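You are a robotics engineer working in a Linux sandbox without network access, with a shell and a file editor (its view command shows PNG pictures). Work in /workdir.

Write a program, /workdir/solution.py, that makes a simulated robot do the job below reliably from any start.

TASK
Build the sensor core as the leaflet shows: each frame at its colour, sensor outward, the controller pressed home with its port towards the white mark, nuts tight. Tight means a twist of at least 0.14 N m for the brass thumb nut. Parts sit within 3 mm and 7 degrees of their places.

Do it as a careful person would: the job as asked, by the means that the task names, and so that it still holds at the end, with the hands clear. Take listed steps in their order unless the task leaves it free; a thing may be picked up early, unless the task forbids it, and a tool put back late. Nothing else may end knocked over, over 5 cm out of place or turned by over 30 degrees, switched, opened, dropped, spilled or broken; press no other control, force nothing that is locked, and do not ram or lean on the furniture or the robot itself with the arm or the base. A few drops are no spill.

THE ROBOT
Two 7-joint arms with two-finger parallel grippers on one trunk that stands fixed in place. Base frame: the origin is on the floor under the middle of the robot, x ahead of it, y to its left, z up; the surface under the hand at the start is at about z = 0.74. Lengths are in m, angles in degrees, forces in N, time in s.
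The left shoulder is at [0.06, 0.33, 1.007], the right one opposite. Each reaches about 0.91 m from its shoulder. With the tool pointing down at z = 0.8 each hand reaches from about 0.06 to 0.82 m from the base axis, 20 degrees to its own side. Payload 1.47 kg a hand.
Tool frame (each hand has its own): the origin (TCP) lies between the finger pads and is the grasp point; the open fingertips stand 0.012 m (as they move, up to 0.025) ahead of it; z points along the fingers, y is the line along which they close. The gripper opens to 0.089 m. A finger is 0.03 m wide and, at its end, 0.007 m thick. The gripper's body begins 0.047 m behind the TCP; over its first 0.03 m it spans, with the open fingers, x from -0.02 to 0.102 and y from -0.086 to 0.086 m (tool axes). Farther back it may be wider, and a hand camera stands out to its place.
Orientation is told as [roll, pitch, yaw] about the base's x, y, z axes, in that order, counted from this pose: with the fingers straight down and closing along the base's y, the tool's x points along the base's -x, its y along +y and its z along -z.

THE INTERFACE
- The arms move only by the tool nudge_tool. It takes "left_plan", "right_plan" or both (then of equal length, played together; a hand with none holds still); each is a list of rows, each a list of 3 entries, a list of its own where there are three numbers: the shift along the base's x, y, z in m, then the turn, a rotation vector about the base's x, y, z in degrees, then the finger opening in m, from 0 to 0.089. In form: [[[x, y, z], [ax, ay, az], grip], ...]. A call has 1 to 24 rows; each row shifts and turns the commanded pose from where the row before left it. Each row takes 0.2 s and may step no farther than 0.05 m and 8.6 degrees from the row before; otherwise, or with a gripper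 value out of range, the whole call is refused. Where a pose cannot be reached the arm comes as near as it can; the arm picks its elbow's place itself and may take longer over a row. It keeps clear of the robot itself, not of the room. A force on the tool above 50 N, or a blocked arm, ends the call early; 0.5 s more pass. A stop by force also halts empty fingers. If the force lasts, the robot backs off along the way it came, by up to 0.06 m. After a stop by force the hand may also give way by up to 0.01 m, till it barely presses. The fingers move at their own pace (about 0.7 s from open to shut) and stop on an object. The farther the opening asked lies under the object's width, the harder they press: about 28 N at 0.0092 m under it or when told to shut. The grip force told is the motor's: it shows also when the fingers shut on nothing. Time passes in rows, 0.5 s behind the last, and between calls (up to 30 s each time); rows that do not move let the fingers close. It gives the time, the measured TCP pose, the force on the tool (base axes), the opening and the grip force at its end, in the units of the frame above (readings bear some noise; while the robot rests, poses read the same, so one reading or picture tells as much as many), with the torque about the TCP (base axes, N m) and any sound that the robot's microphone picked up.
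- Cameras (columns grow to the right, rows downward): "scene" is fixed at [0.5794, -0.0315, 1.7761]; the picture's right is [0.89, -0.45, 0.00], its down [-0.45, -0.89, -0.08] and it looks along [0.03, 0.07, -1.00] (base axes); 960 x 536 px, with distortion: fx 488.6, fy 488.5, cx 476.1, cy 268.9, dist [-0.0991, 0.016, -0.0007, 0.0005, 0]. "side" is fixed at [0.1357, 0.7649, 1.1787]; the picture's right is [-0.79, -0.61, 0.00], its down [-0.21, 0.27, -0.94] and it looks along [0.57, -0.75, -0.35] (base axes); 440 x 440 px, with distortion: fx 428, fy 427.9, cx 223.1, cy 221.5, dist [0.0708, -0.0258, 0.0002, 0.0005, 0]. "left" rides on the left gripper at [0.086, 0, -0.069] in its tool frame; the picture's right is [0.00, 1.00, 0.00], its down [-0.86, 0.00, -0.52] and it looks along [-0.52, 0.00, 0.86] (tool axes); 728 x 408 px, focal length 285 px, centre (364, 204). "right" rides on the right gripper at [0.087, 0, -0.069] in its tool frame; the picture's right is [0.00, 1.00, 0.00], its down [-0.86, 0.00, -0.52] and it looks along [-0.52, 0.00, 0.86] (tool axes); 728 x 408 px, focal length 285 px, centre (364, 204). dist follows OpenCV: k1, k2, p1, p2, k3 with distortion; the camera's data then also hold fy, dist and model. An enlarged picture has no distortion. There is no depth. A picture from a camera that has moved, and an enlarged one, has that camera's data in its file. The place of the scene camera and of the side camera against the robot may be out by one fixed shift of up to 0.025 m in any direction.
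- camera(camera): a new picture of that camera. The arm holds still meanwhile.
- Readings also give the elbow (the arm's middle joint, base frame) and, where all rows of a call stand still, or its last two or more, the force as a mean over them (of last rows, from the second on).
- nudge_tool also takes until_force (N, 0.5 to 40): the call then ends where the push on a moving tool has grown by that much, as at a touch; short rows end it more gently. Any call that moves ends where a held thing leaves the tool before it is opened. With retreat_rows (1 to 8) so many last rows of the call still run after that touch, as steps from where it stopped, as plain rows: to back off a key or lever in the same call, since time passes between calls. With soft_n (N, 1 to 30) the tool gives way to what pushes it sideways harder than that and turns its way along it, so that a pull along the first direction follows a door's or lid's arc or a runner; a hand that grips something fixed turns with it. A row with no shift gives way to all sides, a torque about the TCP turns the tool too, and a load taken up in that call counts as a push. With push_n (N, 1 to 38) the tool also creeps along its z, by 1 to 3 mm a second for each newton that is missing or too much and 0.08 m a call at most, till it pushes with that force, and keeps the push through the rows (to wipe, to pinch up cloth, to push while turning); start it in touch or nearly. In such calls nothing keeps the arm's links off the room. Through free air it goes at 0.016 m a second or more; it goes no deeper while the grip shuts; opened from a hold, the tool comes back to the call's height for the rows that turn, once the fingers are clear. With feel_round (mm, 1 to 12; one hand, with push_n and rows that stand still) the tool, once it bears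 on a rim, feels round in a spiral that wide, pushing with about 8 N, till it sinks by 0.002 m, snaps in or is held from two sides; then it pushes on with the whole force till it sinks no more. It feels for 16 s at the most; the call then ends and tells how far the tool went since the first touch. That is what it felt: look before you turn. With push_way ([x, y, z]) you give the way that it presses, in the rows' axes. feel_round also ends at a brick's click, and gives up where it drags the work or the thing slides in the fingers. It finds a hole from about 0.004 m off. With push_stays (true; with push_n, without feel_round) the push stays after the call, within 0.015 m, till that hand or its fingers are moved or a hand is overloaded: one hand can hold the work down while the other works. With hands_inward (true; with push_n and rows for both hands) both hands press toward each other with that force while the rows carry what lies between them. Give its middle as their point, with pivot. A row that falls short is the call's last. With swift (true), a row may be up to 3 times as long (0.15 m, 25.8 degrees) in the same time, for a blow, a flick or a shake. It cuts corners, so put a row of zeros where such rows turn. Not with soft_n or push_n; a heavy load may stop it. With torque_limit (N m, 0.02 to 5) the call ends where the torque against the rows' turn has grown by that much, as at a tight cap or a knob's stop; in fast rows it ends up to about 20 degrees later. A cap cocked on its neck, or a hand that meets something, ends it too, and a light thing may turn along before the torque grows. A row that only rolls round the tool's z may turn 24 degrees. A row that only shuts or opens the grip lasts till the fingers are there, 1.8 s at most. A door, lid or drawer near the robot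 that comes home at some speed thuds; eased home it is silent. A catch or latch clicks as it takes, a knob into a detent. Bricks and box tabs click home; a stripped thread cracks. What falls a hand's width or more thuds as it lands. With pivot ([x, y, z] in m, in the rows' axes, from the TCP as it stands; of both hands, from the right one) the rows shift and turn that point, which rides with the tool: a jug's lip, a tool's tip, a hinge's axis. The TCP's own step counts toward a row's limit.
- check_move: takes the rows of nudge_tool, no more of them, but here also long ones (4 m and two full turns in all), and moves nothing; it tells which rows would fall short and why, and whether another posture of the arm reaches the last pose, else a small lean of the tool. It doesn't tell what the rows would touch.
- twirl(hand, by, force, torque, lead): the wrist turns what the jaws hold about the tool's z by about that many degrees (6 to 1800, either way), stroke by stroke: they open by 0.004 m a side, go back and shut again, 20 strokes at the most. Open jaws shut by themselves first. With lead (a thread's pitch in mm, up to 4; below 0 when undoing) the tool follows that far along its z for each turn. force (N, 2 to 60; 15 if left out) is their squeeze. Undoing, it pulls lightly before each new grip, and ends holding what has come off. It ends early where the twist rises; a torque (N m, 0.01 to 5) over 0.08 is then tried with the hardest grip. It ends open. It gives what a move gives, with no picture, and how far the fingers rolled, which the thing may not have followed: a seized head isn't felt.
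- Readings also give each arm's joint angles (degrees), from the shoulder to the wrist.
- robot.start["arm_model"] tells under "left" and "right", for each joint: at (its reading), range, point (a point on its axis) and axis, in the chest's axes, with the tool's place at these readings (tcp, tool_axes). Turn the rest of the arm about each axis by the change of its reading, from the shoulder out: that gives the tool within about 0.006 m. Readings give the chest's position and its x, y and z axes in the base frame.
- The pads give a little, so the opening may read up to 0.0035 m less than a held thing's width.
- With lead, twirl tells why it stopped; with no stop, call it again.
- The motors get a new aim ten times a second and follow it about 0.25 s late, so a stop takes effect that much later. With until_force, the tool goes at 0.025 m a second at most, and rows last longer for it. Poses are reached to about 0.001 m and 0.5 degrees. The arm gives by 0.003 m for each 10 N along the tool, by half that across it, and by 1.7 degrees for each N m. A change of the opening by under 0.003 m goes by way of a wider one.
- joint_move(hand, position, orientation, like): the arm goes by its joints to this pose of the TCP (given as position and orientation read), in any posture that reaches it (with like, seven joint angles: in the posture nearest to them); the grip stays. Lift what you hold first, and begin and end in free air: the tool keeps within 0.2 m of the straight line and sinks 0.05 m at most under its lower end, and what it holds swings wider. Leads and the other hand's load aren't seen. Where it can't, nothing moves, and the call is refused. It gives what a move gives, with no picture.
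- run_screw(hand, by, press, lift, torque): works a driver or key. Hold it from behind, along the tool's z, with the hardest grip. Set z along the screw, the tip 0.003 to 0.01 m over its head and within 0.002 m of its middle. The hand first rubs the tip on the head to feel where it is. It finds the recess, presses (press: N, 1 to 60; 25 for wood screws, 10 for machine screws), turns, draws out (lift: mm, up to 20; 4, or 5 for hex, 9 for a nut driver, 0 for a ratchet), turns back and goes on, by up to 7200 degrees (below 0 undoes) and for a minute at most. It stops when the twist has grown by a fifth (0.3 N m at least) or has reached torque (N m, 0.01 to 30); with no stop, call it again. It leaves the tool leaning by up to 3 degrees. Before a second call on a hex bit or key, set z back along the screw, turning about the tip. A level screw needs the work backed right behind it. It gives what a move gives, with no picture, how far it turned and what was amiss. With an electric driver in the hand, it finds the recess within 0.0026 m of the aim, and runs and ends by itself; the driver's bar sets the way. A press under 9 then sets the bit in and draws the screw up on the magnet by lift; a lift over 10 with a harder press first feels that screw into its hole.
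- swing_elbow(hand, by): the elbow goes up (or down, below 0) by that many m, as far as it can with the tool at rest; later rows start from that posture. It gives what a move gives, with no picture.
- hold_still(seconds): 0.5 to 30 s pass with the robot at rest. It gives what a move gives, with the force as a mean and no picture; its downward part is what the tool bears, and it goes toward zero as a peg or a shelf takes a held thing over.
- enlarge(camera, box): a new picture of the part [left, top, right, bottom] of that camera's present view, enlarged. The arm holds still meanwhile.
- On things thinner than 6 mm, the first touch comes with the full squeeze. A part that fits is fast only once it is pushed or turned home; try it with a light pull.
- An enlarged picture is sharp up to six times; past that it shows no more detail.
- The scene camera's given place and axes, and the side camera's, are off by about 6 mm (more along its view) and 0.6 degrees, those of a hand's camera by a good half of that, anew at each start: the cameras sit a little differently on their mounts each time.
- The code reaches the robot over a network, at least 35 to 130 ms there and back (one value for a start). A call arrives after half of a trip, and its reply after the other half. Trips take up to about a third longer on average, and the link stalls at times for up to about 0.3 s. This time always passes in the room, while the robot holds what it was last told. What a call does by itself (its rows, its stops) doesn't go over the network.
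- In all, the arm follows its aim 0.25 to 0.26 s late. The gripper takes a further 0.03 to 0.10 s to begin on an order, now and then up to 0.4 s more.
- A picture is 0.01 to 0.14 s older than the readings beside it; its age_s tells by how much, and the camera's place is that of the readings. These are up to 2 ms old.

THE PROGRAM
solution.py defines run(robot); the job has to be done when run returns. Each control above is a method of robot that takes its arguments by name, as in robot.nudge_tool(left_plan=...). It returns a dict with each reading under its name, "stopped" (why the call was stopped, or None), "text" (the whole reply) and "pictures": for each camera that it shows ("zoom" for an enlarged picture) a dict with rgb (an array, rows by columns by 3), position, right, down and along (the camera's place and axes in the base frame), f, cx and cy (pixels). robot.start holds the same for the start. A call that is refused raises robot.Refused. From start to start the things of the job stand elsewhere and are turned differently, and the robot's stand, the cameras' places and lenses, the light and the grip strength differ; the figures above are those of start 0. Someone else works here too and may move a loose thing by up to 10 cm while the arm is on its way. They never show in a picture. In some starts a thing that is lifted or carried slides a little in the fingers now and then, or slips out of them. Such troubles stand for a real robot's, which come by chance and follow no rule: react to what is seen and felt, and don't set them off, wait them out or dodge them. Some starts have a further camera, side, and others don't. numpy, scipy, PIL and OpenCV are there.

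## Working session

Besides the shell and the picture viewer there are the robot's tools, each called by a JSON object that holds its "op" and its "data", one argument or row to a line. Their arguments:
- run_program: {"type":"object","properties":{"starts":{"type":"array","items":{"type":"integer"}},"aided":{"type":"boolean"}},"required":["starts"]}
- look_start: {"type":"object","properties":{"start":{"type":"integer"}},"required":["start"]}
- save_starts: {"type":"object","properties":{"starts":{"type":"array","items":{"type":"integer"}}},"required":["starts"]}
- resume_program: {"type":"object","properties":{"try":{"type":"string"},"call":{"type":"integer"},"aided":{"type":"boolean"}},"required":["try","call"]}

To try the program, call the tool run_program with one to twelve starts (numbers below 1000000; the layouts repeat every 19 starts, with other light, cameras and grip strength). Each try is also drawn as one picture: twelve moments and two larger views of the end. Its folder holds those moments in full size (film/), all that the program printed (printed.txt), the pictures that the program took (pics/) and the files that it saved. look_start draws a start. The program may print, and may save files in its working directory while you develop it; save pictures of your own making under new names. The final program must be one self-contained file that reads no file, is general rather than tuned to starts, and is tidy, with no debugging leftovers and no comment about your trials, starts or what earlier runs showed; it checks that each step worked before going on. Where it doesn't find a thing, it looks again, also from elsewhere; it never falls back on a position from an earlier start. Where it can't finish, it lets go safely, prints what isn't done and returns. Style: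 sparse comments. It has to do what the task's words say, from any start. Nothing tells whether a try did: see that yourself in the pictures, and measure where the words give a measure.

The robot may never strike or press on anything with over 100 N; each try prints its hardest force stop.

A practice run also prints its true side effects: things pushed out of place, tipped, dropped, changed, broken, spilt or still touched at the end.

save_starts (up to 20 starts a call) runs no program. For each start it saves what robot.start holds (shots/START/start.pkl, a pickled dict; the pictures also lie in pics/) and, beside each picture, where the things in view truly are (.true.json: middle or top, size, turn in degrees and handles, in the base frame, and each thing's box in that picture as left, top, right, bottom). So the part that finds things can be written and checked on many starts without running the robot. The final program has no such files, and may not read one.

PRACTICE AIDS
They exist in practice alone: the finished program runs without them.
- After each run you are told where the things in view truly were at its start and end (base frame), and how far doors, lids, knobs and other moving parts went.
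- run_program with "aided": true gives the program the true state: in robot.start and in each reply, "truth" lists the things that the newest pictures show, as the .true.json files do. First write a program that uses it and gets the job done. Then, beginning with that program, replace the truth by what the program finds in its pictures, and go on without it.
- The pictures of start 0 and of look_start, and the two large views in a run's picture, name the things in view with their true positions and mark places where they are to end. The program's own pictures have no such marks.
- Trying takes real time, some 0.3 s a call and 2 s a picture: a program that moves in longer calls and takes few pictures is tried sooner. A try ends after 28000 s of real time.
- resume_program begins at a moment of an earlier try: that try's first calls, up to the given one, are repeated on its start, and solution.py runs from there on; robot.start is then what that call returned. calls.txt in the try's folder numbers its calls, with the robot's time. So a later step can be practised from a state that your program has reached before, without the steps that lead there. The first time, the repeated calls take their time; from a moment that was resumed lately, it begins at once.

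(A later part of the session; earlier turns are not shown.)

```bash
cd /workdir && cat src/g_hands.py
```

```text
# ---------------------------------------------------------------- handling things

RELEASE = 8 * MM
LEANS = (0, *(sign * lean for lean in (5, 10, 15, 21, 28, 36, 45, 60) for sign in (1, -1)))
STILL = np.zeros(3)


@dataclass(eq=False)
class Grasp:
    """`held` is the thing's pose in the tool frame."""
    arm: Arm
    pinch: Pinch
    held: np.ndarray
    cost: float = 0


def hold_of(arm):
    return Grasp(arm, arm.pinch, arm.held)


def lean_of(T):
    return between(T[:3, 2], -EZ)


def hand_points(T, opening):
    points = apply(T, hand_shape(round(min(opening, OPEN) / MM)).skin)
    return points[points[:, 2] < TABLE + 0.16]


def lowest(T, pinch):
    """The height over the table of the hand's lowest corner."""
    return apply(T, hand_shape(round(pinch.width)).corners)[:, 2].min() - TABLE


def strain(arm, T):
    return 40 * max(0, arm.stretch(T) - 0.4)


class Handler(Bench):
    """Picks things up and puts them down."""

    def __init__(self, robot):
        super().__init__(robot)
        self.tried = []

    def grasps(self, thing):
        """The ways in which a hand can reach round the thing as it lies, the plainest first."""
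        up, height, ways = thing.T[2, :3], self.ceiling(thing) - thing.corners[:, 2].min(), []
        for pinch in thing.kind.pinches:
            slope, shares = abs(up @ pinch.across), (1, 0.55, 0) if pinch.depth else (1,)
            if slope < pinch.slope:
                ways += [(abs(lean) + 40 * (1 - share) + 2 * abs(aside) + pinch.cost + 60 * max(0, slope - 0.15),
                          pinch, flip * np.array(pinch.across), lean, share, aside)
                         for flip, lean, share, aside in product((1, -1), LEANS, shares, (0, 5, -5, 10, -10))]
        for cost, pinch, y, lean, share, aside in sorted(ways, key=FIRST):
            z = rot(y * lean) @ unit(y * (y @ up) - up)
            held = pinch.held(y, z, share, aside)
            T = thing.T @ inv(held)
            if lowest(T, pinch) > 0.0015 if pinch.depth else lowest(T, pinch) > 0 and abs(z[2]) > 0.6:
                yield from (Grasp(arm, pinch, held, cost) for arm in self.arms if arm.works(T, height))

    def room(self, thing, grasp):
        """The open hand's distance from the other things, or -1 if it would be on the thing itself."""
        points = hand_points(thing.T @ inv(grasp.held), grasp.pinch.opening)
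        if thing.kind.shape.gap(apply(inv(thing.T), points)) < 0.001:
            return -1
        return self.clearance(points, thing)

    def target(self, grasp, thing, step):
        """The cost of the best of the part's like seats for a hand that holds it so, and that seat; or None."""
        arm, pinch, held, shape = grasp.arm, grasp.pinch, grasp.held, thing.kind.shape
        home = self.core.T @ step.seat
        lean = lean_of(home @ inv(held))
        if lean > step.lean + 1 or not pinch.depth or lowest(home @ inv(held), pinch) < 0.0125:
            return None
        if thing.kind is NUT and norm(apply(held, shape.middle)[:2]) > 0.003:
            return None
        height = max(step.entry * MM + 0.016, self.ceiling(thing) - apply(home, shape.corners)[:, 2].min())
        poses = [(seat, self.core.T @ seat @ inv(held)) for seat in step.seats()]
        options = [(2 * lean + abs(arm.wrist(T) - 170) / 30 + strain(arm, T), seat, T)
                   for seat, T in poses if arm.works(T, height)]
        for cost, seat, T in sorted(options, key=FIRST):
            if self.clearance(hand_points(T, pinch.width * MM + RELEASE), thing) > 0.001:
                return cost, seat
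        return None

    def passing(self, grasp, thing, step):
        """How a frame held by its side goes over to the other hand: the cost, its pose and the new grasp; or None."""
        giver, taker, options = grasp.arm, self.other(grasp.arm), []
        for flip in () if grasp.pinch.depth else (1, -1):
            taken = Grasp(taker, TOP_BAR, TOP_BAR.held(flip * EZ, -EY))
            onward, a, b = self.target(taken, thing, step), grasp.held[2, :3], taken.held[2, :3]
            if onward is None or not 70 < between(a, b) < 125:
                continue
            along, up = unit(a - b), -unit(a + b)
            for x, y, turn in product((0.45, 0.55), (0, 0.1, -0.1), range(-60, 61, 20)):
                T = pose(rz(turn - 90 * giver.side) @ [along, np.cross(up, along), up], (x, y, TABLE + 0.21))
                hands = [(way.arm, T @ inv(way.held)) for way in (grasp, taken)]
                ours, theirs = (apply(P, [-0.1 * EZ, LENS]) for _, P in hands)
                apart = np.linalg.norm(ours[:, None] - theirs, axis=-1).min()
                if apart > 0.16 and all(arm.reaches(P) and arm.reaches(backed(P, 0.1)) for arm, P in hands):
                    cost = sum(abs(arm.wrist(P) - 180) / 30 + strain(arm, P) for arm, P in hands)
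                    options.append((onward[0] + cost + abs(turn) / 5 + 300 * max(0, 0.22 - apart), T, taken))
        return min(options, key=FIRST, default=None)

    def laying(self, grasp, thing, step=None):
        """The best way to lay down a thing held so: the cost, and the tool's pose over the origin."""
        kind, held, options = thing.kind, grasp.held, []
        upright = np.degrees(np.arctan2(*(held[:3, :3] @ kind.rests[0][2, :3])[[0, 2]] * (1, -1)))
        for lean in (*np.outer([*range(-45, 71, 5), np.clip(upright, -45, 70)], EY), EX * 60, EX * -60):
            T = pose(rot(lean) @ DOWN)
            part = T @ held
            low = apply(part, kind.shape.corners)[:, 2].min()
            fall = max(0, low + 0.0015 - TABLE - lowest(T, grasp.pinch))
            off, rest = min(((kind.tipped(part, rest), rest) for rest in kind.stable), key=FIRST)
            cost = norm(lean) / 2 + abs(lean[0]) + 2 * off + 8000 * fall + 3 * kind.tipped(rest, kind.rests[0])
            options.append((cost + 1000 * (fall > 0.004 or off > kind.tipping(rest) - 2),
                            shifted(T, (*-apply(part, kind.shape.middle)[:2], TABLE + fall - low))))
        return min(options, key=FIRST)

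    def choose(self, thing, step, detours=True):
        """A grasp that takes the thing to its seat, or else to the other hand or to where it can be gripped anew."""
        kind, best = thing.kind, (np.inf, None, thing.T)
        poses = [thing.T, kind.spun(thing.T, kind.swap)] if kind.swap else [thing.T]
        ways = [(0, self.target), (60, self.passing), (100, self.laying)]
        for (detour, way), T in product(ways if detours else ways[:1], poses):
            thing.T = T
            for grasp in takewhile(lambda grasp: grasp.cost + detour < best[0], self.grasps(thing)):
                onward = way(grasp, thing, step)
                if onward is None:
                    continue
                cost = grasp.cost + detour + onward[0] + strain(grasp.arm, T @ inv(grasp.held))
                cost += 25 * sum(np.abs(grasp.held - held).max() < 0.1 for held in self.tried)
                if cost < best[0] and (room := self.room(thing, grasp)) > 0.0015:
                    best = min(best, (cost + 4000 * max(0, 0.008 - room), grasp, T), key=FIRST)
        _, grasp, thing.T = best
        if grasp is None:
            raise Trouble(f"the {kind.name} cannot be gripped where it lies")
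        note("grasp", grasp.arm.name, round(best[0]), grasp.cost, grasp.pinch, thing.T @ inv(grasp.held))  #dbg
        return grasp

    def approach(self, thing, grasp):
        self.rise(grasp.arm)
        grasp.arm.fingers(grasp.pinch.opening)
        self.travel(grasp.arm, self.above_all(grasp.arm, backed(thing.T @ inv(grasp.held), 0.05)))

    def pick(self, thing, grasp):
        self.park(self.other(grasp.arm))
        self.approach(thing, grasp)
        view = grasp.arm.view(around(thing.corners, 0.008))
        score, T = fit(thing.kind.shape, thing.T, [view], (1, 1, 0.01, 0.01, 0.01, 0.5),
                       hiders=self.near(thing.middle, 0.1, thing))
        note("before pick", score, (T - thing.T)[:3, 3] * 1e3)  #dbg
        snap("pick", [view], [Thing(thing.kind, T)])  #dbg
        if score < (0.18 if grasp.pinch is TOP_BAR else 0.3):
            raise Trouble(f"the {thing.kind.name} is no longer where it was")
        thing.T = T
        self.grip(thing, grasp)

    def grip(self, thing, grasp):
        """Brings the open fingers round the thing and closes them."""
        arm, pinch = grasp.arm, grasp.pinch
        self.tried.append(grasp.held)
        goal, tips = thing.T @ inv(grasp.held), EZ * fingertip(pinch.width * MM)
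        out = way_out(goal)
        over = min(0.03, (thing.corners @ out).max() + 0.006 - (apply(goal, arm.hand[0].corners) @ out).min())
        stopped = arm.move(backed(goal, over), step=0.01, until_force=8)
        if not stopped:
            arm.settle(backed(goal, over), tips, 0.001)
            stopped = arm.steer(*arm.miss(backed(goal, 0.001), tips), tips, int(over / 0.003) + 1, until_force=6)
        if stopped and arm.miss(goal, tips)[0] @ out < -0.002:
            raise Trouble(f"the fingers met something beside the {thing.kind.name}")
        arm.settle(goal, tips)
        if not pinch.depth:
            arm.steer(-0.005 * out, STILL, tips, 8, until_force=3)
        note("at grasp", *arm.miss(goal, tips), arm.force)  #dbg
        arm.fingers(0)
        note("gripped", arm.gap * 1e3, arm.force)  #dbg
        if not -0.0045 < arm.gap - pinch.width * MM < 0.003 or arm.gap < 0.0006:
            raise Trouble(f"the fingers did not close on the {thing.kind.name}")
        held = inv(arm.T) @ thing.T
        across, centre = held[:3, :3] @ pinch.across, apply(held, np.array(pinch.centre) * MM)
        held = turned(held, np.degrees(np.cross(across, EY * np.sign(across[1]))), centre)
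        arm.load, arm.pinch, arm.held = thing, pinch, shifted(held, -EY * centre[1])

    def lift(self, arm, height=0.025):
        """Lifts the held thing; a nut that its thread has caught must not take the core along."""
        for _ in range(6 if arm.load.kind is NUT and self.on_core(arm.load) else 0):
            arm.move(lifted(arm.aim, 0.002))
            if arm.force[2] < -3:
                raise Trouble("the nut is caught on its rod")
        stopped = arm.move(lifted(arm.aim, height), step=0.005, until_force=25)
        note("lifted", arm.gap * 1e3, arm.force)  #dbg
        self.check_hold(arm)
        if stopped:
            raise Trouble(f"the {arm.load.kind.name} does not come free")

    def release(self, arm):
        arm.load.T = arm.T @ arm.held
        arm.load = None
        self.withdraw(arm, arm.pinch.width * MM + RELEASE)

    def withdraw(self, arm, opening):
        arm.fingers(opening)
        arm.move(backed(arm.aim, 0.03), step=0.008)
        self.rise(arm)

    def lower(self, arm, goal):
        """Brings a held thing from just over the table down on to it and lets go."""
        self.check_hold(arm)
        arm.settle(lifted(goal, 0.015), within=0.0015)
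        if not arm.steer(-EZ * 0.018, STILL, STILL, 12, until_force=4):
            arm.steer(-EZ * 0.004, STILL, STILL, 3, until_force=4)
        note("laid", *arm.miss(goal, np.zeros(3)), arm.force)  #dbg
        self.release(arm)

    def set_down(self, arm):
        """Lays the held thing on a free spot that both hands reach."""
        self.park(self.other(arm))
        thing, options = arm.load, []
        _, laying = self.laying(hold_of(arm), thing)
        for x, y in product(np.arange(0.36, 0.68, 0.02), np.arange(-0.36, 0.37, 0.02)):
            spot = np.array([x, y, TABLE + 0.005])
            room = self.clearance(spot + grid(thing.kind.shape.radius + 0.02, 0.008), thing)
            if room > 0.004:
                far = max(norm(other.shoulder - spot) for other in self.arms)
                options.append((0.5 * norm(spot - thing.middle) + 3 * max(0, far - 0.66) - 6 * room, x, y))
        for _, x, y in sorted(options)[:80]:
            azimuth = heading((x, y, 0) - arm.shoulder)
            for wrist in (90, 60, 120, 270, 240, 300, 180, 35):
                T = pose(rz(azimuth + arm.side * wrist), (x, y, 0)) @ laying
                if arm.works(T, 0.14) and self.clearance(hand_points(T, arm.pinch.opening), thing) > 0.012:
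                    self.travel(arm, lifted(T, 0.015))
                    return self.lower(arm, T)
        raise Trouble(f"there is no room to lay the {thing.kind.name} down")

    def pass_over(self, giver, T, grasp):
        """Holds the thing out in that pose for the other hand to take."""
        thing, taker = giver.load, grasp.arm
        self.park(taker)
        self.travel(giver, T @ inv(giver.held))
        self.check_hold(giver)
        self.travel(taker, backed(thing.T @ inv(grasp.held), 0.1))
        views = [arm.view(around(thing.corners, 0.02), self.other(arm).hand) for arm in self.arms]
        self.check_hold(giver)
        seen = judged(thing.kind, thing.T, views, (), LOOSE, WIDE)
        note("to pass", seen, seen.edges, "was", thing)  #dbg
        snap("pass", views, [seen])  #dbg
        if seen.edges < 0.35:
            raise Trouble(f"the {thing.kind.name} cannot be made out in the fingers")
        thing.T, giver.held = seen.T, inv(giver.T) @ seen.T
        taker.fingers(grasp.pinch.opening)
        self.grip(thing, grasp)
        giver.load = None
        giver.fingers(giver.pinch.opening)
        giver.move(backed(giver.aim, 0.1), step=0.015)
        self.park(giver)

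    def regrip(self, arm, step):
        passing = self.passing(hold_of(arm), arm.load, step)
        return self.pass_over(arm, *passing[1:]) if passing else self.set_down(arm)

    def core_site(self):
        """Where the base should stand for the hands to build on it; None if it does well where it is."""
        core = self.core
        posts = np.array([post.middle for post in self.loose(POSTS)])
        frames = [(step.seat, list(takewhile(lambda grasp: grasp.cost < 16, self.grasps(frame))))
                  for step in STEPS if step.kind in FRAMES.values() for frame in self.loose(step.kind)]

        def distant(T):
            rods = apply(T, np.c_[RODS, [0] * 4] * MM)
            able = [a for a in self.arms if np.linalg.norm((rods - a.shoulder)[:, :2], axis=1).max() < 0.675]
            served = any(np.linalg.norm((posts - a.shoulder)[:, :2], axis=1).max() < 0.69 for a in able)
            return 0.12 * (2 - len(able)) + (not served)

        def awkward(T):
            return sum(not any(g.arm.works(T @ at(yaw=turn) @ seat @ inv(g.held), 0.11) for g in grasps)
                       for seat, grasps in frames for turn in (-12, 0, 12)) / 3

        best, options = (distant(core.T) + awkward(core.T), None), []
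        for x, y, turn in product(np.arange(0.38, 0.62, 0.01), np.arange(-0.2, 0.21, 0.01), range(-45, 46, 15)):
            T = pose(rz(turn) @ core.T[:3, :3], (x, y, TABLE))
            options.append((distant(T) + 0.3 * norm(T[:3, 3] - core.T[:3, 3]) + abs(turn) / 4000 + 0.02, T))
        for cost, T in sorted(options, key=FIRST):
            if cost >= best[0]:
                break
            room = self.clearance(apply(T, FOOT), core)
            cost += 3 * (0.03 - room)
            if room > 0.008 and cost < best[0]:
                best = min(best, (cost + awkward(T), T), key=FIRST)
        note("core to", best)  #dbg
        return best[1]

    def place_core(self, arm):
        """Brings the base to where the hands can build on it, close over the table if the way is free."""
        core = self.core
        if not core.measured:
            self.find_core(arm)
        site = self.core_site()
        if site is None:
            return
        grasps = (grasp for hand in (arm, self.other(arm)) for grasp in self.grasps(core) if grasp.arm is hand
                  and hand.works(site @ inv(grasp.held), 0.13) and self.room(core, grasp) > 0.002)
        grasp = next(grasps, None)
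        if grasp is None:
            raise Trouble("the base cannot be gripped where it stands")
        arm, core.measured = grasp.arm, False
        self.pick(core, grasp)
        self.lift(arm, 0.015)
        goal = site @ inv(arm.held)
        way = [np.vstack([hand_points(T, arm.gap), apply(lifted(T, -0.015) @ arm.held, FOOT)])
               for T in arm.line(arm.aim, lifted(goal, 0.015), 0.01)]
        if min(self.clearance(points, core) for points in way) < 0.004 or arm.move(lifted(goal, 0.015), step=0.015):
            self.check_hold(arm)
            self.travel(arm, lifted(goal, 0.015))
        self.lower(arm, goal)
```

```bash
cd /workdir && cat src/h_build.py; cat dbg.py sbase.py s1.py
```

```text
# ---------------------------------------------------------------- building

TIGHT, TIGHT_ENOUGH = 0.2, 0.16


class Builder(Handler):
    def watch(self, arm, thing, zoom):
        """A view of the core from the side, by the hand that is not at work."""
        eye, point, options = self.other(arm), thing.middle, []
        for azimuth, slant in product(range(50, 171, 15), (50, 62)):
            T = stance(point, eye.side * azimuth, 0.38, slant, 27)
            if eye.reaches(T) and (self.above_all(eye, T) == T).all() and (angles := eye.posture(T)) is not None:
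                flat = abs(towards(eye.side * azimuth) @ arm.T[:3, 1])
                askew = 4 * max(0, 0.6 - flat) if thing.kind in FRAMES.values() else abs(flat - 0.75)
                cramped = 50 * max(0, 0.02 - eye.elbow_room(angles)) + max(0, abs(angles[0]) - 30) / 30
                options.append((abs(azimuth - 100) / 90 + abs(slant - 62) / 100 + askew + cramped, T))
        if not options:
            return []
        T = min(options, key=FIRST)[1]
        if norm(eye.T[:3, 3] - T[:3, 3]) > 0.06:
            if eye.grip < OPEN:
                eye.fingers(OPEN)
            try:
                self.travel(eye, T)
            except Trouble:
                return []
        return [eye.view(zoom, arm.hand)]

    def views(self, arm, thing):
        zoom = np.vstack([around(thing.corners, 0.01), self.core.corners])
        return [arm.view(zoom), *self.watch(arm, thing, zoom)]

    def measure_core(self, views):
        kind = self.assembly()
        hiders = self.near(self.core.middle, 0.15, *(thing for thing in self.things if thing.seated))
        score, T = fit(kind.shape, self.core.T, views, LEVEL, hiders=hiders, reaches=(2.5, 1.6, 1.0, 0.6, 0.4))
        if score < 0.45:
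            T = refined(kind, self.core.T, views, 0.012, range(-8, 9, 2), hiders).T
            score = agreement(kind.shape, T, views, hiders)
        note("core", round(score, 2), T, (T - self.core.T)[:3, 3] * 1e3)  #dbg
        self.core.measured = score > 0.35
        if not self.core.measured:
            snap("core", views, [Thing(kind, T)])  #dbg
            raise Trouble("the base is no longer where it was")
        self.move_core(T)

    def inspect(self, arm):
        """Measures the held thing and the core from both hands."""
        thing, shape = arm.load, arm.load.kind.shape
        self.check_hold(arm)
        views = self.views(arm, thing)
        self.check_hold(arm)
        self.measure_core(views)
        hiders, axes = self.near(thing.middle, 0.15, thing), arm.T[:3, :3]
        pivot = apply(thing.T, np.array(arm.pinch.centre) * MM)
        fine = min(4, np.degrees(0.002 / shape.radius))
        score, T = 0, thing.T
        for turns, span in ((6, 0.012), (18, 0.02)):
            poses = [turned(thing.T, axes[:, 1] * fine * k, pivot) for k in range(-turns, turns + 1)]
            found = sweep(shape, poses, views, grid(span, 0.001, axes[:, 0], axes[:, 2]), 0.001, hiders, 2)
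            score, T = max((fit(shape, P, views, (3, 0.4, 3, 1, 4, 1), axes, pivot, hiders)
                            for P in (T, *(P for _, P in found))), key=FIRST)
            if score > 0.45:
                break
        note("in hand", round(score, 2), apply(inv(arm.T), apply(T, np.array(arm.pinch.centre) * MM)) * 1e3 - apply(inv(arm.T), pivot) * 1e3, rotvec(T[:3, :3] @ thing.T[:3, :3].T) @ axes)  #dbg
        snap("held", views, [Thing(thing.kind, T), self.core])  #dbg
        if score < 0.35:
            raise Trouble(f"the {thing.kind.name} cannot be made out in the fingers")
        if thing.kind in FRAMES.values():
            T = faced(thing.kind, T, views, hiders, 0.15)
        if thing.kind is NUT and between(T[:3, 2], -axes[:, 2]) < 6:
            T = turned(T, np.degrees(np.cross(axes[:, 2], T[:3, 2])), apply(T, shape.middle))
        thing.T, arm.held = T, inv(arm.T) @ T
        for other in self.things:
            if thing.kind is CONTROLLER and other.kind is DECK:
                other.T = judged(DECK, other.T, views, [thing.body, self.core.body]).T

    def home(self, step, seat=None):
        """Where a part belongs; the controller goes by the deck, which has some play."""
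        core = self.core.T
        if step.kind is CONTROLLER:
            core = next(thing.T for thing in self.things if thing.kind is DECK) @ inv(STEPS[2].seat)
        return core @ (step.seat if seat is None else seat)

    def sits(self, thing, step, high=1.8):
        """Whether the thing is in its place, or at most so many millimetres over it."""
        home = self.home(step)
        shift, turn = thing.middle - apply(home, thing.kind.shape.middle), (inv(home) @ thing.T)[:3, :3]
        note("  off", shift * 1e3, between(turn[:, 2], EZ), wrap(heading(turn[:, 0]), thing.kind.period))  #dbg
        return (norm(shift[:2]) < 0.002 and -0.0025 < shift[2] < high * MM
                and between(turn[:, 2], EZ) < 6 and abs(wrap(heading(turn[:, 0]), thing.kind.period)) < 6)

    def bring(self, arm, step):
        """Carries the held part over its seat and returns the seat; None if it cannot go there as it is held."""
        for _ in range(3):
            target, held = self.target(hold_of(arm), arm.load, step), arm.held
            if target is None:
                return None
            self.travel(arm, lifted(self.core.T @ target[1] @ inv(held), step.entry * MM + 0.016))
            self.inspect(arm)
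            corners = arm.load.kind.shape.corners
            if np.abs(apply(held, corners) - apply(arm.held, corners)).max() < 0.003:
                return target[1]
        raise Trouble(f"the {arm.load.kind.name} keeps shifting in the fingers")

    def feel_in(self, arm, goal, foot, entry, deep):
        """Lowers a part till it is `deep` in its fit, sliding about where it bears on the rim; the goal as felt."""
        tare, misses = arm.force, 0
        for _ in range(45):
            shift, turn = arm.miss(goal, foot)
            push = arm.force - tare
            note("  feel", round((entry + shift[2]) * 1e3, 1), shift[:2] * -1e3, turn, push)  #dbg
            if entry + shift[2] > deep:
                return goal
            if push[2] > 2.5:
                misses, goal = misses + 1, shifted(goal, 0.07 * MM * push * (1, 1, 0))
            aside = 0.35 * MM * np.sqrt(max(0, misses - 3)) * towards(137.5 * misses)
            sink = -1.2 * MM if push[2] < 2.5 else 0 if push[2] < 6 else MM
            arm.steer((0.8 * (shift + aside) + 0.1 * MM * push) * (1, 1, 0) + EZ * sink, turn, foot)
            self.check_hold(arm)
        raise Trouble(f"the {arm.load.kind.name} does not go in")

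    def slide_home(self, arm, goal, foot, tare):
        """Follows the fit down, giving way sideways, till the part bears on its seat."""
        stride = 0.009
        for _ in range(25):
            shift, turn = arm.miss(goal, foot)
            push = arm.force - tare
            note("  slide", round(shift[2] * 1e3, 1), shift[:2] * -1e3, turn, push)  #dbg
            if push[2] > (5 if shift[2] > -0.002 else 12) or shift[2] > 0.01:
                return
            down = np.clip(-shift[2] - 0.002, 0.0015, stride)
            stopped = arm.steer((0.5 * shift + 0.12 * MM * push) * (1, 1, 0) - EZ * down, turn, foot,
                                int(down / 0.004) + 1, until_force=8)
            stride = 0.004 if stopped else min(2 * stride, 0.024)
            self.check_hold(arm)

    def peck(self, arm, goal, foot, entry, tare):
        """Sets the pins squarely on their sockets."""
        for _ in range(30):
            shift, turn = arm.miss(goal, foot)
            push = arm.force - tare
            note("  peck", round((entry + shift[2]) * 1e3, 1), shift[:2] * -1e3, turn, push)  #dbg
            if norm(shift[:2]) < 0.5 * MM and (push[2] > 2.5 or entry + shift[2] > 0.002):
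                return
            arm.steer(0.7 * shift * (1, 1, 0) + EZ * (1.5 * MM if push[2] > 2 else -MM), turn, foot)

    def plug(self, arm, goal, foot, entry, tare):
        """Pushes the controller in till it snaps; begins anew a little to the side if the pins skid."""
        arm.heard = ""
        for count in range(6):
            spot = shifted(goal, 0.5 * MM * np.sqrt(count) * towards(137.5 * count))
            self.peck(arm, spot, foot, entry, tare)
            for _ in range(25):
                shift, turn = arm.miss(spot, foot)
                push = arm.force - tare
                note("  plug", round((entry + shift[2]) * 1e3, 1), shift[:2] * -1e3, turn, push, arm.read("torque"))  #dbg
                if entry + shift[2] < 0.002 and (norm(shift[:2]) > 1.2 * MM or push[2] > 15):
                    break
                if push[2] > (14 if "snap" in arm.heard else 19) or shift[2] > 0.001:
                    return
                arm.steer(0.1 * MM * push * (1, 1, 0) - EZ * 0.002, turn, foot)
            arm.steer(EZ * 0.006, STILL, foot, 2)
            self.check_hold(arm)
        raise Trouble("the controller does not go in")

    def press(self, arm, home):
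        """Presses the controller home with shut fingers."""
        tips = EZ * fingertip(0)
        goals = [tool(apply(home, np.array([-3, 0, 12.7]) * MM) + tips, heading(home[:3, 0]) + a) for a in (0, 180)]
        goal = min(goals, key=lambda T: abs(arm.wrist(T) - arm.wrist(arm.T)) + 500 * (not arm.reaches(T)))
        arm.heard = ""
        arm.fingers(0)
        self.travel(arm, lifted(goal, 0.012))
        arm.settle(lifted(goal, 0.007), tips, 0.001)
        tare = arm.force
        for _ in range(14):
            shift, turn = arm.miss(goal, tips)
            push = arm.force - tare
            note("  press", shift * -1e3, push)  #dbg
            if push[2] > (12 if "snap" in arm.heard else 22):
                break
            arm.steer(0.1 * MM * push * (1, 1, 0) - EZ * 0.003, turn, tips, 2)
        arm.steer(EZ * 0.03, STILL, tips, 4)
        self.rise(arm)
        arm.fingers(0.05)

    def start_nut(self, arm, goal, foot, entry, tare):
        """Lowers the nut over the rod's tip till it bears on the thread."""
        for _ in range(12):
            shift, turn = arm.miss(goal, foot)
            push = arm.force - tare
            note("  nut", round((entry + shift[2]) * 1e3, 1), shift[:2] * -1e3, turn, push)  #dbg
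            if entry + shift[2] > 0.007:
                break
            if push[2] > 4:
                return
            arm.steer((0.5 * shift + 0.1 * MM * push) * (1, 1, 0) - EZ * 0.001, turn, foot)
            self.check_hold(arm)
        raise Trouble("the nut missed its rod")

    def tighten(self, arm, step, runs):
        """Turns the nut in the fingers down its rod till it is tight; a run is so many degrees with such a squeeze."""
        nut, arm.load, twist = arm.load, None, 0
        nut.T = self.home(step)
        place = (nut.T @ inv(arm.held))[:3, 3] + EZ * 0.001
        for by, squeeze in runs:
            why = arm.call("twirl", hand=arm.name, by=by, force=squeeze, lead=1, torque=TIGHT)["stopped"] or ""
            note("twirl", arm.T, arm.wrist(arm.T), arm.readings.get("fingers rolled"), why)  #dbg
            slip = re.search(r"about (\d+\.\d+) N m", why)
            twist = TIGHT if "torque asked for" in why else max(twist, float(slip[1]) if slip else 0)
            arm.aim = arm.T
            arm.fingers(0.034)
            if twist > TIGHT - 0.015 or why and not slip:
                break
            arm.settle(tool(place, split(arm.T)[1]))
        self.withdraw(arm, 0.034)
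        if twist < TIGHT_ENOUGH:
            self.core.measured = False
            raise Trouble("the nut is not tight")

    def insert(self, arm, step, seat):
        thing, entry = arm.load, step.entry * MM
        goal = self.home(step, seat) @ inv(arm.held)
        foot = apply(arm.held, (0, -0.03, 0) if thing.kind in FRAMES.values() else STILL)
        arm.steer(*arm.miss(lifted(goal, entry + 0.003), foot), foot, 4, until_force=6)
        arm.settle(lifted(goal, entry + 0.002), foot)
        self.check_hold(arm)
        tare = arm.force
        if thing.kind is CONTROLLER:
            self.plug(arm, goal, foot, entry, tare)
        elif thing.kind is NUT:
            self.start_nut(arm, self.feel_in(arm, goal, foot, entry, 0.002), foot, entry, tare)
            return self.tighten(arm, step, [(1800, 15)] + [(900, 60)] * 3)
        else:
            self.slide_home(arm, self.feel_in(arm, goal, foot, entry, min(0.003, entry - 0.0022)), foot, tare)
        self.release(arm)

    def confirm(self, arm, thing, step, high=1.8):
        """Makes sure that the thing is in its place, looking from other sides before it says no."""
        shape = thing.kind.shape
        for wrists in (None, ((60, 45), (170, 140, 300))):
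            views = self.views(arm, thing) if wrists is None else [
                self.look(arm, thing.middle, side, 0.26, 35, around(self.core.corners, 0.015)) for side in wrists]
            self.measure_core(views)
            hiders = self.near(thing.middle, 0.15, thing)
            home = min((self.home(step, seat) for seat in step.seats()), key=lambda T: norm((T - thing.T)[:3, :3]))
            (_, raised), = sweep(shape, [home], views, np.outer(np.arange(30) * MM, EZ), MM, hiders, 1)
            score, T = max((fit(shape, P, views, (1.5, 1.5, 2, 2, 2, 2), hiders=hiders) for P in (home, raised, thing.T)),
                           key=FIRST)
            note("confirm", round(score, 2), T)  #dbg
            snap("confirm", views, [Thing(thing.kind, T), self.core])  #dbg
            if score > 0.3:
                thing.T = T
                if self.sits(thing, step, high):
                    return
        raise Trouble(f"the {thing.kind.name} is not in its place")

    def begun(self, thing, step):
        """Whether a part that no hand holds is on its way into its place already."""
        if thing.kind is not NUT:
            return self.sits(thing, step, step.entry if thing.kind is CONTROLLER else 1.8)
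        off = apply(inv(self.home(step)), thing.T[:3, 3])
        return norm(off[:2]) < 0.006 and -0.003 < off[2] < step.entry * MM and thing.T[2, 2] > 0.95

    def fetch(self, step):
        """Finds the part and lifts it, unless it is begun already; the hand for it, and the part."""
        thing = self.find(step.kind)
        begun = self.begun(thing, step)
        if begun and thing.kind is not NUT:
            return self.nearest(thing.middle), thing
        if begun:
            thing.T = lifted(self.home(step), thing.T[2, 3] - self.home(step)[2, 3])
        grasp = self.choose(thing, step, detours=not begun)
        self.pick(thing, grasp)
        if begun:
            self.tighten(grasp.arm, step, [(900, 60)] * 4)
        else:
            self.lift(grasp.arm)
        return grasp.arm, thing

    def attempt(self, step):
        """One go at a part, from wherever it now is; tells whether it is in."""
        arm = next((arm for arm in self.arms if arm.load), None)
        if not self.core.measured:
            eye = self.other(arm) if arm else self.nearest(self.core.middle)
            self.find_core(eye)
            self.park(eye)
        arm, thing = (arm, arm.load) if arm else self.fetch(step)
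        arm.heard = ""
        if arm.load:
            seat = self.bring(arm, step)
            if seat is None:
                self.regrip(arm, step)
                return False
            self.insert(arm, step, seat)
        if thing.kind is CONTROLLER:
            self.confirm(arm, thing, step, step.entry + 1)
            if "snap" not in arm.heard or not self.sits(thing, step, 0.8):
                self.press(arm, self.home(step))
        self.confirm(arm, thing, step)
        thing.seated = True
        return True

    def free(self, arm, lay_down):
        """Gets a hand clear of the work; it lets go of what does not come free."""
        arm.aim = arm.T
        if arm.load:
            try:
                self.check_hold(arm)
                self.lift(arm)
                self.rise(arm)
                return lay_down(arm.load) and self.set_down(arm)
            except Trouble as trouble:
                print(f"Also, {trouble}.")
            if arm.load and arm.load.corners[:, 2].min() > self.ceiling() - 0.01:
                return
        if not arm.parked:
            arm.load = None
            self.withdraw(arm, max(arm.grip, arm.gap + RELEASE * (not arm.grip)))
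            self.park(arm)

    def recover(self, lay_down):
        for arm in sorted(self.arms, key=lambda arm: arm.load is not None):
            try:
                self.free(arm, lay_down)
            except Trouble as trouble:
                print(f"Also, {trouble}.")

    def persist(self, action, *arguments, tries=4):
        """Repeats an action till it goes through; a part is gripped anew after every second failure."""
        self.tried = []
        for count in range(tries):
            try:
                if action(*arguments) is not False:
                    return
            except Trouble as trouble:
                print(f"Trying again: {trouble}.")
                note("TROUBLE", trouble)  #dbg
                self.recover(lambda thing: thing is self.core
                             or count % 2 and (count > 5 or thing.kind not in FRAMES.values()))
        raise Lost("trying again did not help")

    def prepare(self):
        self.persist(self.survey)
        seen, arm = self.core.T, self.nearest(self.core.middle)
        self.persist(self.calibrate, arm)
        self.align_scene(seen)
        self.persist(self.sort_frames)
        self.persist(self.place_core, arm)
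        self.persist(self.calibrate, self.other(arm))

    def finish(self):
        """Lays down whatever is still held and takes both hands away."""
        for _ in range(2):
            self.recover(lambda thing: True)


def run(robot):
    builder, left = Builder(robot), list(STEPS)
    begin(builder)  #dbg
    try:
        builder.prepare()
        left = only(builder, left)  #dbg
        while left:
            note("==== step", left[0].kind.name)  #dbg
            builder.persist(builder.attempt, left[0], tries=12)
            left.pop(0)
    except (Lost, robot.Refused) as why:
        print(f"Stopped: {why}.")
    try:
        builder.finish()
    except robot.Refused as why:
        print(f"The hands are not parked: {why}.")
    print("Not done: " + ", ".join(step.kind.name for step in left) if left else "The sensor core is built.")

# ---- debugging
import pickle, time, os
_D = {"b": None, "n": 0, "t0": time.time()}
def _f(w):
    if isinstance(w, Thing): return f"<{w.kind.name} {_f(w.T)} s{w.score:.2f}>"
    if isinstance(w, np.ndarray) and w.shape == (4, 4):
        t = np.degrees(np.arccos(np.clip(w[2, 2], -1, 1)))
        return f"({w[0,3]*1e3:.1f},{w[1,3]*1e3:.1f},{w[2,3]*1e3:.1f}|{heading(w[:3,0]):.1f}" + (f" t{t:.1f})" if t > .05 else ")")
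    if isinstance(w, np.ndarray): return "[" + " ".join(f"{v:.1f}" if abs(v) > 1 else f"{v:.2f}" for v in w.ravel()) + "]"
    if isinstance(w, (list, tuple)): return "[" + " ".join(map(_f, w)) + "]"
    if isinstance(w, Pinch): return f"w{w.width}"
    if isinstance(w, float): return f"{w:.3g}"
    return str(w)
def note(*words):
    b = _D["b"]
    with open("log.txt", "a") as f:
        f.write((f"{b.arms[0].readings['time']:.0f} #{_D['calls']} " + (f"[real {time.time() - _D['t0']:.0f} cpu {time.process_time():.0f}] " if str(words[0]).startswith("====") else "") if b else "") + " ".join(map(_f, words)) + "\n")
def keep(tag, **data):
    _D["n"] += 1
    pickle.dump(data, open(f"k{_D['n']:03d}_{tag}.pkl", "wb"))
def snap(tag, views, things, others=()):
    _D["n"] += 1
    ims = []
    for v in views:
        im = (255 * (v.rgb[..., ::-1] / 255.) ** .75).astype(np.uint8)
        for group, col in ((others, (0, 255, 255)), (things, (255, 0, 255))):
            for t in group:
                hid = [o.body for o in _D["b"].things if o.kind is not t.kind or norm(o.middle - t.middle) > .025]
                for p in v.outline(*t.body, hid, 250)[1]: cv2.circle(im, tuple(((p - .5) * 16).astype(int)), 12, col, -1, cv2.LINE_AA, 4)
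        ims.append(im)
    cv2.imwrite(f"k{_D['n']:03d}_{tag}.jpg", np.hstack(ims) if len(ims) < 3 else np.vstack([np.hstack(ims[:3]), np.hstack(ims[3:])]), [1, 88])
    data = dict(views=[dict(jpg=cv2.imencode(".jpg", v.rgb, [1, 96, 7, 0x111111])[1], f=v.f, cx=v.centre[0], cy=v.centre[1], camera=v.camera,
                            hiders=[(s.solids, T) for s, T in v.hiders]) for v in views],
                things=[(t.kind.name, t.T) for t in things], world=[(t.kind.name, t.T, t.seated, t.measured) for t in _D["b"].things])
    data["truth"] = _D.get("truth")
    pickle.dump(data, open(f"k{_D['n']:03d}_{tag}.pkl", "wb"))
    note(f"  snap k{_D['n']:03d}_{tag}")
class _Count:
    def __init__(s, r): s._r = r
    def __getattr__(s, k):
        a = getattr(s._r, k)
        if k in ("start", "Refused"): return a
        def g(**kw):
            _D["calls"] += 1
            if time.time() - _D["t0"] > _D.get("limit", 6300):
                _D["limit"] = 1e9
                raise Lost("out of real time")
            r = a(**kw)
            if r.get("truth"): _D["truth"] = r["truth"]
            for line in r.get("text", "").split("\n"):
                if any(w in line for w in ("sound", "heard", "click", "thud", "microphone", "crack", "slid", "left the")): note("SOUND", line, [k for k in r if not k.startswith(("left", "right"))])
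            if "right_elbow" in r:
                with open("poses.txt", "a") as f:
                    f.write(repr((_D["calls"], k, {n: r[n] for n in r if n.startswith(("left_", "right_")) or n in ("time", "stopped")}, kw)) + "\n")
            return r
        return g
def begin(b):
    _D["b"], _D["calls"] = b, 0
    b.robot = _Count(b.robot)
    for a in b.arms: a.robot = b.robot
def only(b, steps): return steps

POS = {0: [0.3783, -0.1016, 1.0829], 1: [0.3774, -0.2674, 1.0797], 2: [0.4326, -0.1648, 1.0305], 3: [0.4464, -0.1217, 0.9914], 4: [0.3786, -0.1, 1.0736], 5: [0.4907, -0.0722, 0.9842], 6: [0.4316, -0.2712, 1.0768], 7: [0.4094, -0.216, 1.033], 8: [0.4382, -0.1489, 1.0552], 9: [0.4347, -0.1597, 1.0672], 10: [0.4216, -0.1912, 1.0773], 11: [0.4203, -0.1941, 1.015], 12: [0.4048, -0.2242, 1.0818], 13: [0.4411, -0.1397, 1.0079], 14: [0.4561, -0.0787, 0.9839], 15: [0.4406, -0.142, 1.0468], 16: [0.354, -0.2979, 1.0928], 17: [0.447, -0.1198, 0.9979], 18: [0.4138, -0.2074, 1.0508]}
def scenario(b, steps, PLAN):
    n = min(POS, key=lambda n: norm(np.array(POS[n]) - b.robot.start["right_position"]))
    idx, drops = PLAN[n]
    note("scenario", n)
    _D["limit"] = PLAN.get("limit", 2700)
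    lift0 = b.lift
    def lift(arm, height=0.025):
        lift0(arm, height)
        todo = drops.get(arm.load.kind.name.split()[0])
        spec = todo.pop(0) if todo else None
        if spec:
            up, far = spec
            top = b.above_all(arm, arm.aim)
            top = lifted(arm.aim, (top - arm.aim)[2, 3] * up)
            rows = arm.rows(arm.aim, arm.line(arm.aim, top, 0.02))
            if far:
                arm.play(rows); b.check_hold(arm)
                way = unit((b.core.middle - arm.load.middle) * (1, 1, 0))
                rows = arm.rows(arm.aim, arm.line(arm.aim, shifted(arm.aim, way * (far + 0.07)), 0.035))
            for r in rows[-3 if far else -2:]: r[2] = arm.pinch.width * MM + 0.005
            arm.play(rows)
            b.robot.hold_still(seconds=1)
            arm.fingers(0)
            note("DROPPED", spec, arm.gap)
            b.check_hold(arm)
    b.lift = lift
    return n, [steps[i] for i in idx]

POS = {0: [0.3783, -0.1016, 1.0829], 1: [0.3774, -0.2674, 1.0797], 2: [0.4326, -0.1648, 1.0305], 3: [0.4464, -0.1217, 0.9914], 4: [0.3786, -0.1, 1.0736], 5: [0.4907, -0.0722, 0.9842], 6: [0.4316, -0.2712, 1.0768], 7: [0.4094, -0.216, 1.033], 8: [0.4382, -0.1489, 1.0552], 9: [0.4347, -0.1597, 1.0672], 10: [0.4216, -0.1912, 1.0773], 11: [0.4203, -0.1941, 1.015], 12: [0.4048, -0.2242, 1.0818], 13: [0.4411, -0.1397, 1.0079], 14: [0.4561, -0.0787, 0.9839], 15: [0.4406, -0.142, 1.0468], 16: [0.354, -0.2979, 1.0928], 17: [0.447, -0.1198, 0.9979], 18: [0.4138, -0.2074, 1.0508]}
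def scenario(b, steps, PLAN):
    n = min(POS, key=lambda n: norm(np.array(POS[n]) - b.robot.start["right_position"]))
    idx, drops = PLAN[n]
    note("scenario", n)
    _D["limit"] = PLAN.get("limit", 2700)
    lift0 = b.lift
    def lift(arm, height=0.025):
        lift0(arm, height)
        todo = drops.get(arm.load.kind.name.split()[0])
        spec = todo.pop(0) if todo else None
        if spec:
            up, far = spec
            top = b.above_all(arm, arm.aim)
            top = lifted(arm.aim, (top - arm.aim)[2, 3] * up)
            rows = arm.rows(arm.aim, arm.line(arm.aim, top, 0.02))
            if far:
                arm.play(rows); b.check_hold(arm)
                way = unit((b.core.middle - arm.load.middle) * (1, 1, 0))
                rows = arm.rows(arm.aim, arm.line(arm.aim, shifted(arm.aim, way * (far + 0.07)), 0.035))
            for r in rows[-3 if far else -2:]: r[2] = arm.pinch.width * MM + 0.005
            arm.play(rows)
            b.robot.hold_still(seconds=1)
            arm.fingers(0)
            note("DROPPED", spec, arm.gap)
            b.check_hold(arm)
    b.lift = lift
    return n, [steps[i] for i in idx]

P4 = [4, 5, 6, 7]
def only(b, steps):
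    n, left = scenario(b, steps, {
        0: (P4 + [8, 9], dict(blue=[(1, 0)], green=[(1, 0.1)])),
        1: (P4 + [8, 9], dict(blue=[(1, 0.12)], green=[(1, 0)])),
        2: (P4 + [12, 13, 14], {}),
        3: (P4, dict(post=[(1, 0.1), None, None, (1, 0.06)])),
        4: (P4 + [8, 9, 10, 11], dict(yellow=[(1, 0)])),
        5: ([0, 1, 2, 3], dict(battery=[(1, 0)], motor=[(1, 0)], deck=[(1, 0)], controller=[(1, 0)])),
        6: (P4 + [8, 9], dict(blue=[(0.5, 0)], green=[(1, 0.05)])),
        7: (P4 + [12, 13], dict(top=[(1, 0)], nut=[(1, 0.08)])),
        8: ([0, 1, 2, 3], dict(battery=[(1, 0.06)], motor=[(1, 0.06)], deck=[(1, 0.06)], controller=[(1, 0.06)])),
        10: (P4 + [8, 9], dict(blue=[(1, 0.15)], green=[(1, 0.15)])),
        11: (P4 + [12, 13], dict(post=[(1, 0), None, (1, 0)], top=[(1, 0.06)])),
        13: (P4 + [8, 9, 10], dict(green=[(1, 0)], red=[(1, 0)])),
    })
    if n == 2:
        b.things.append(Thing(NUT, at(512, -175, 0, 0) @ at(z=740), 0.99)) if not any(norm(t.middle[:2] - (0.512, -0.175)) < 0.02 for t in b.loose(NUT)) else None
        for t in b.loose(NUT):
            if norm(t.middle[:2] - (0.512, -0.175)) < 0.02: t.score = 0.99
    if n == 11:
        t0 = b.tighten
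        def tighten(arm, step, runs):
            b.tighten = t0
            t0(arm, step, [(900, 15)])
        b.tighten = tighten
    return left
```

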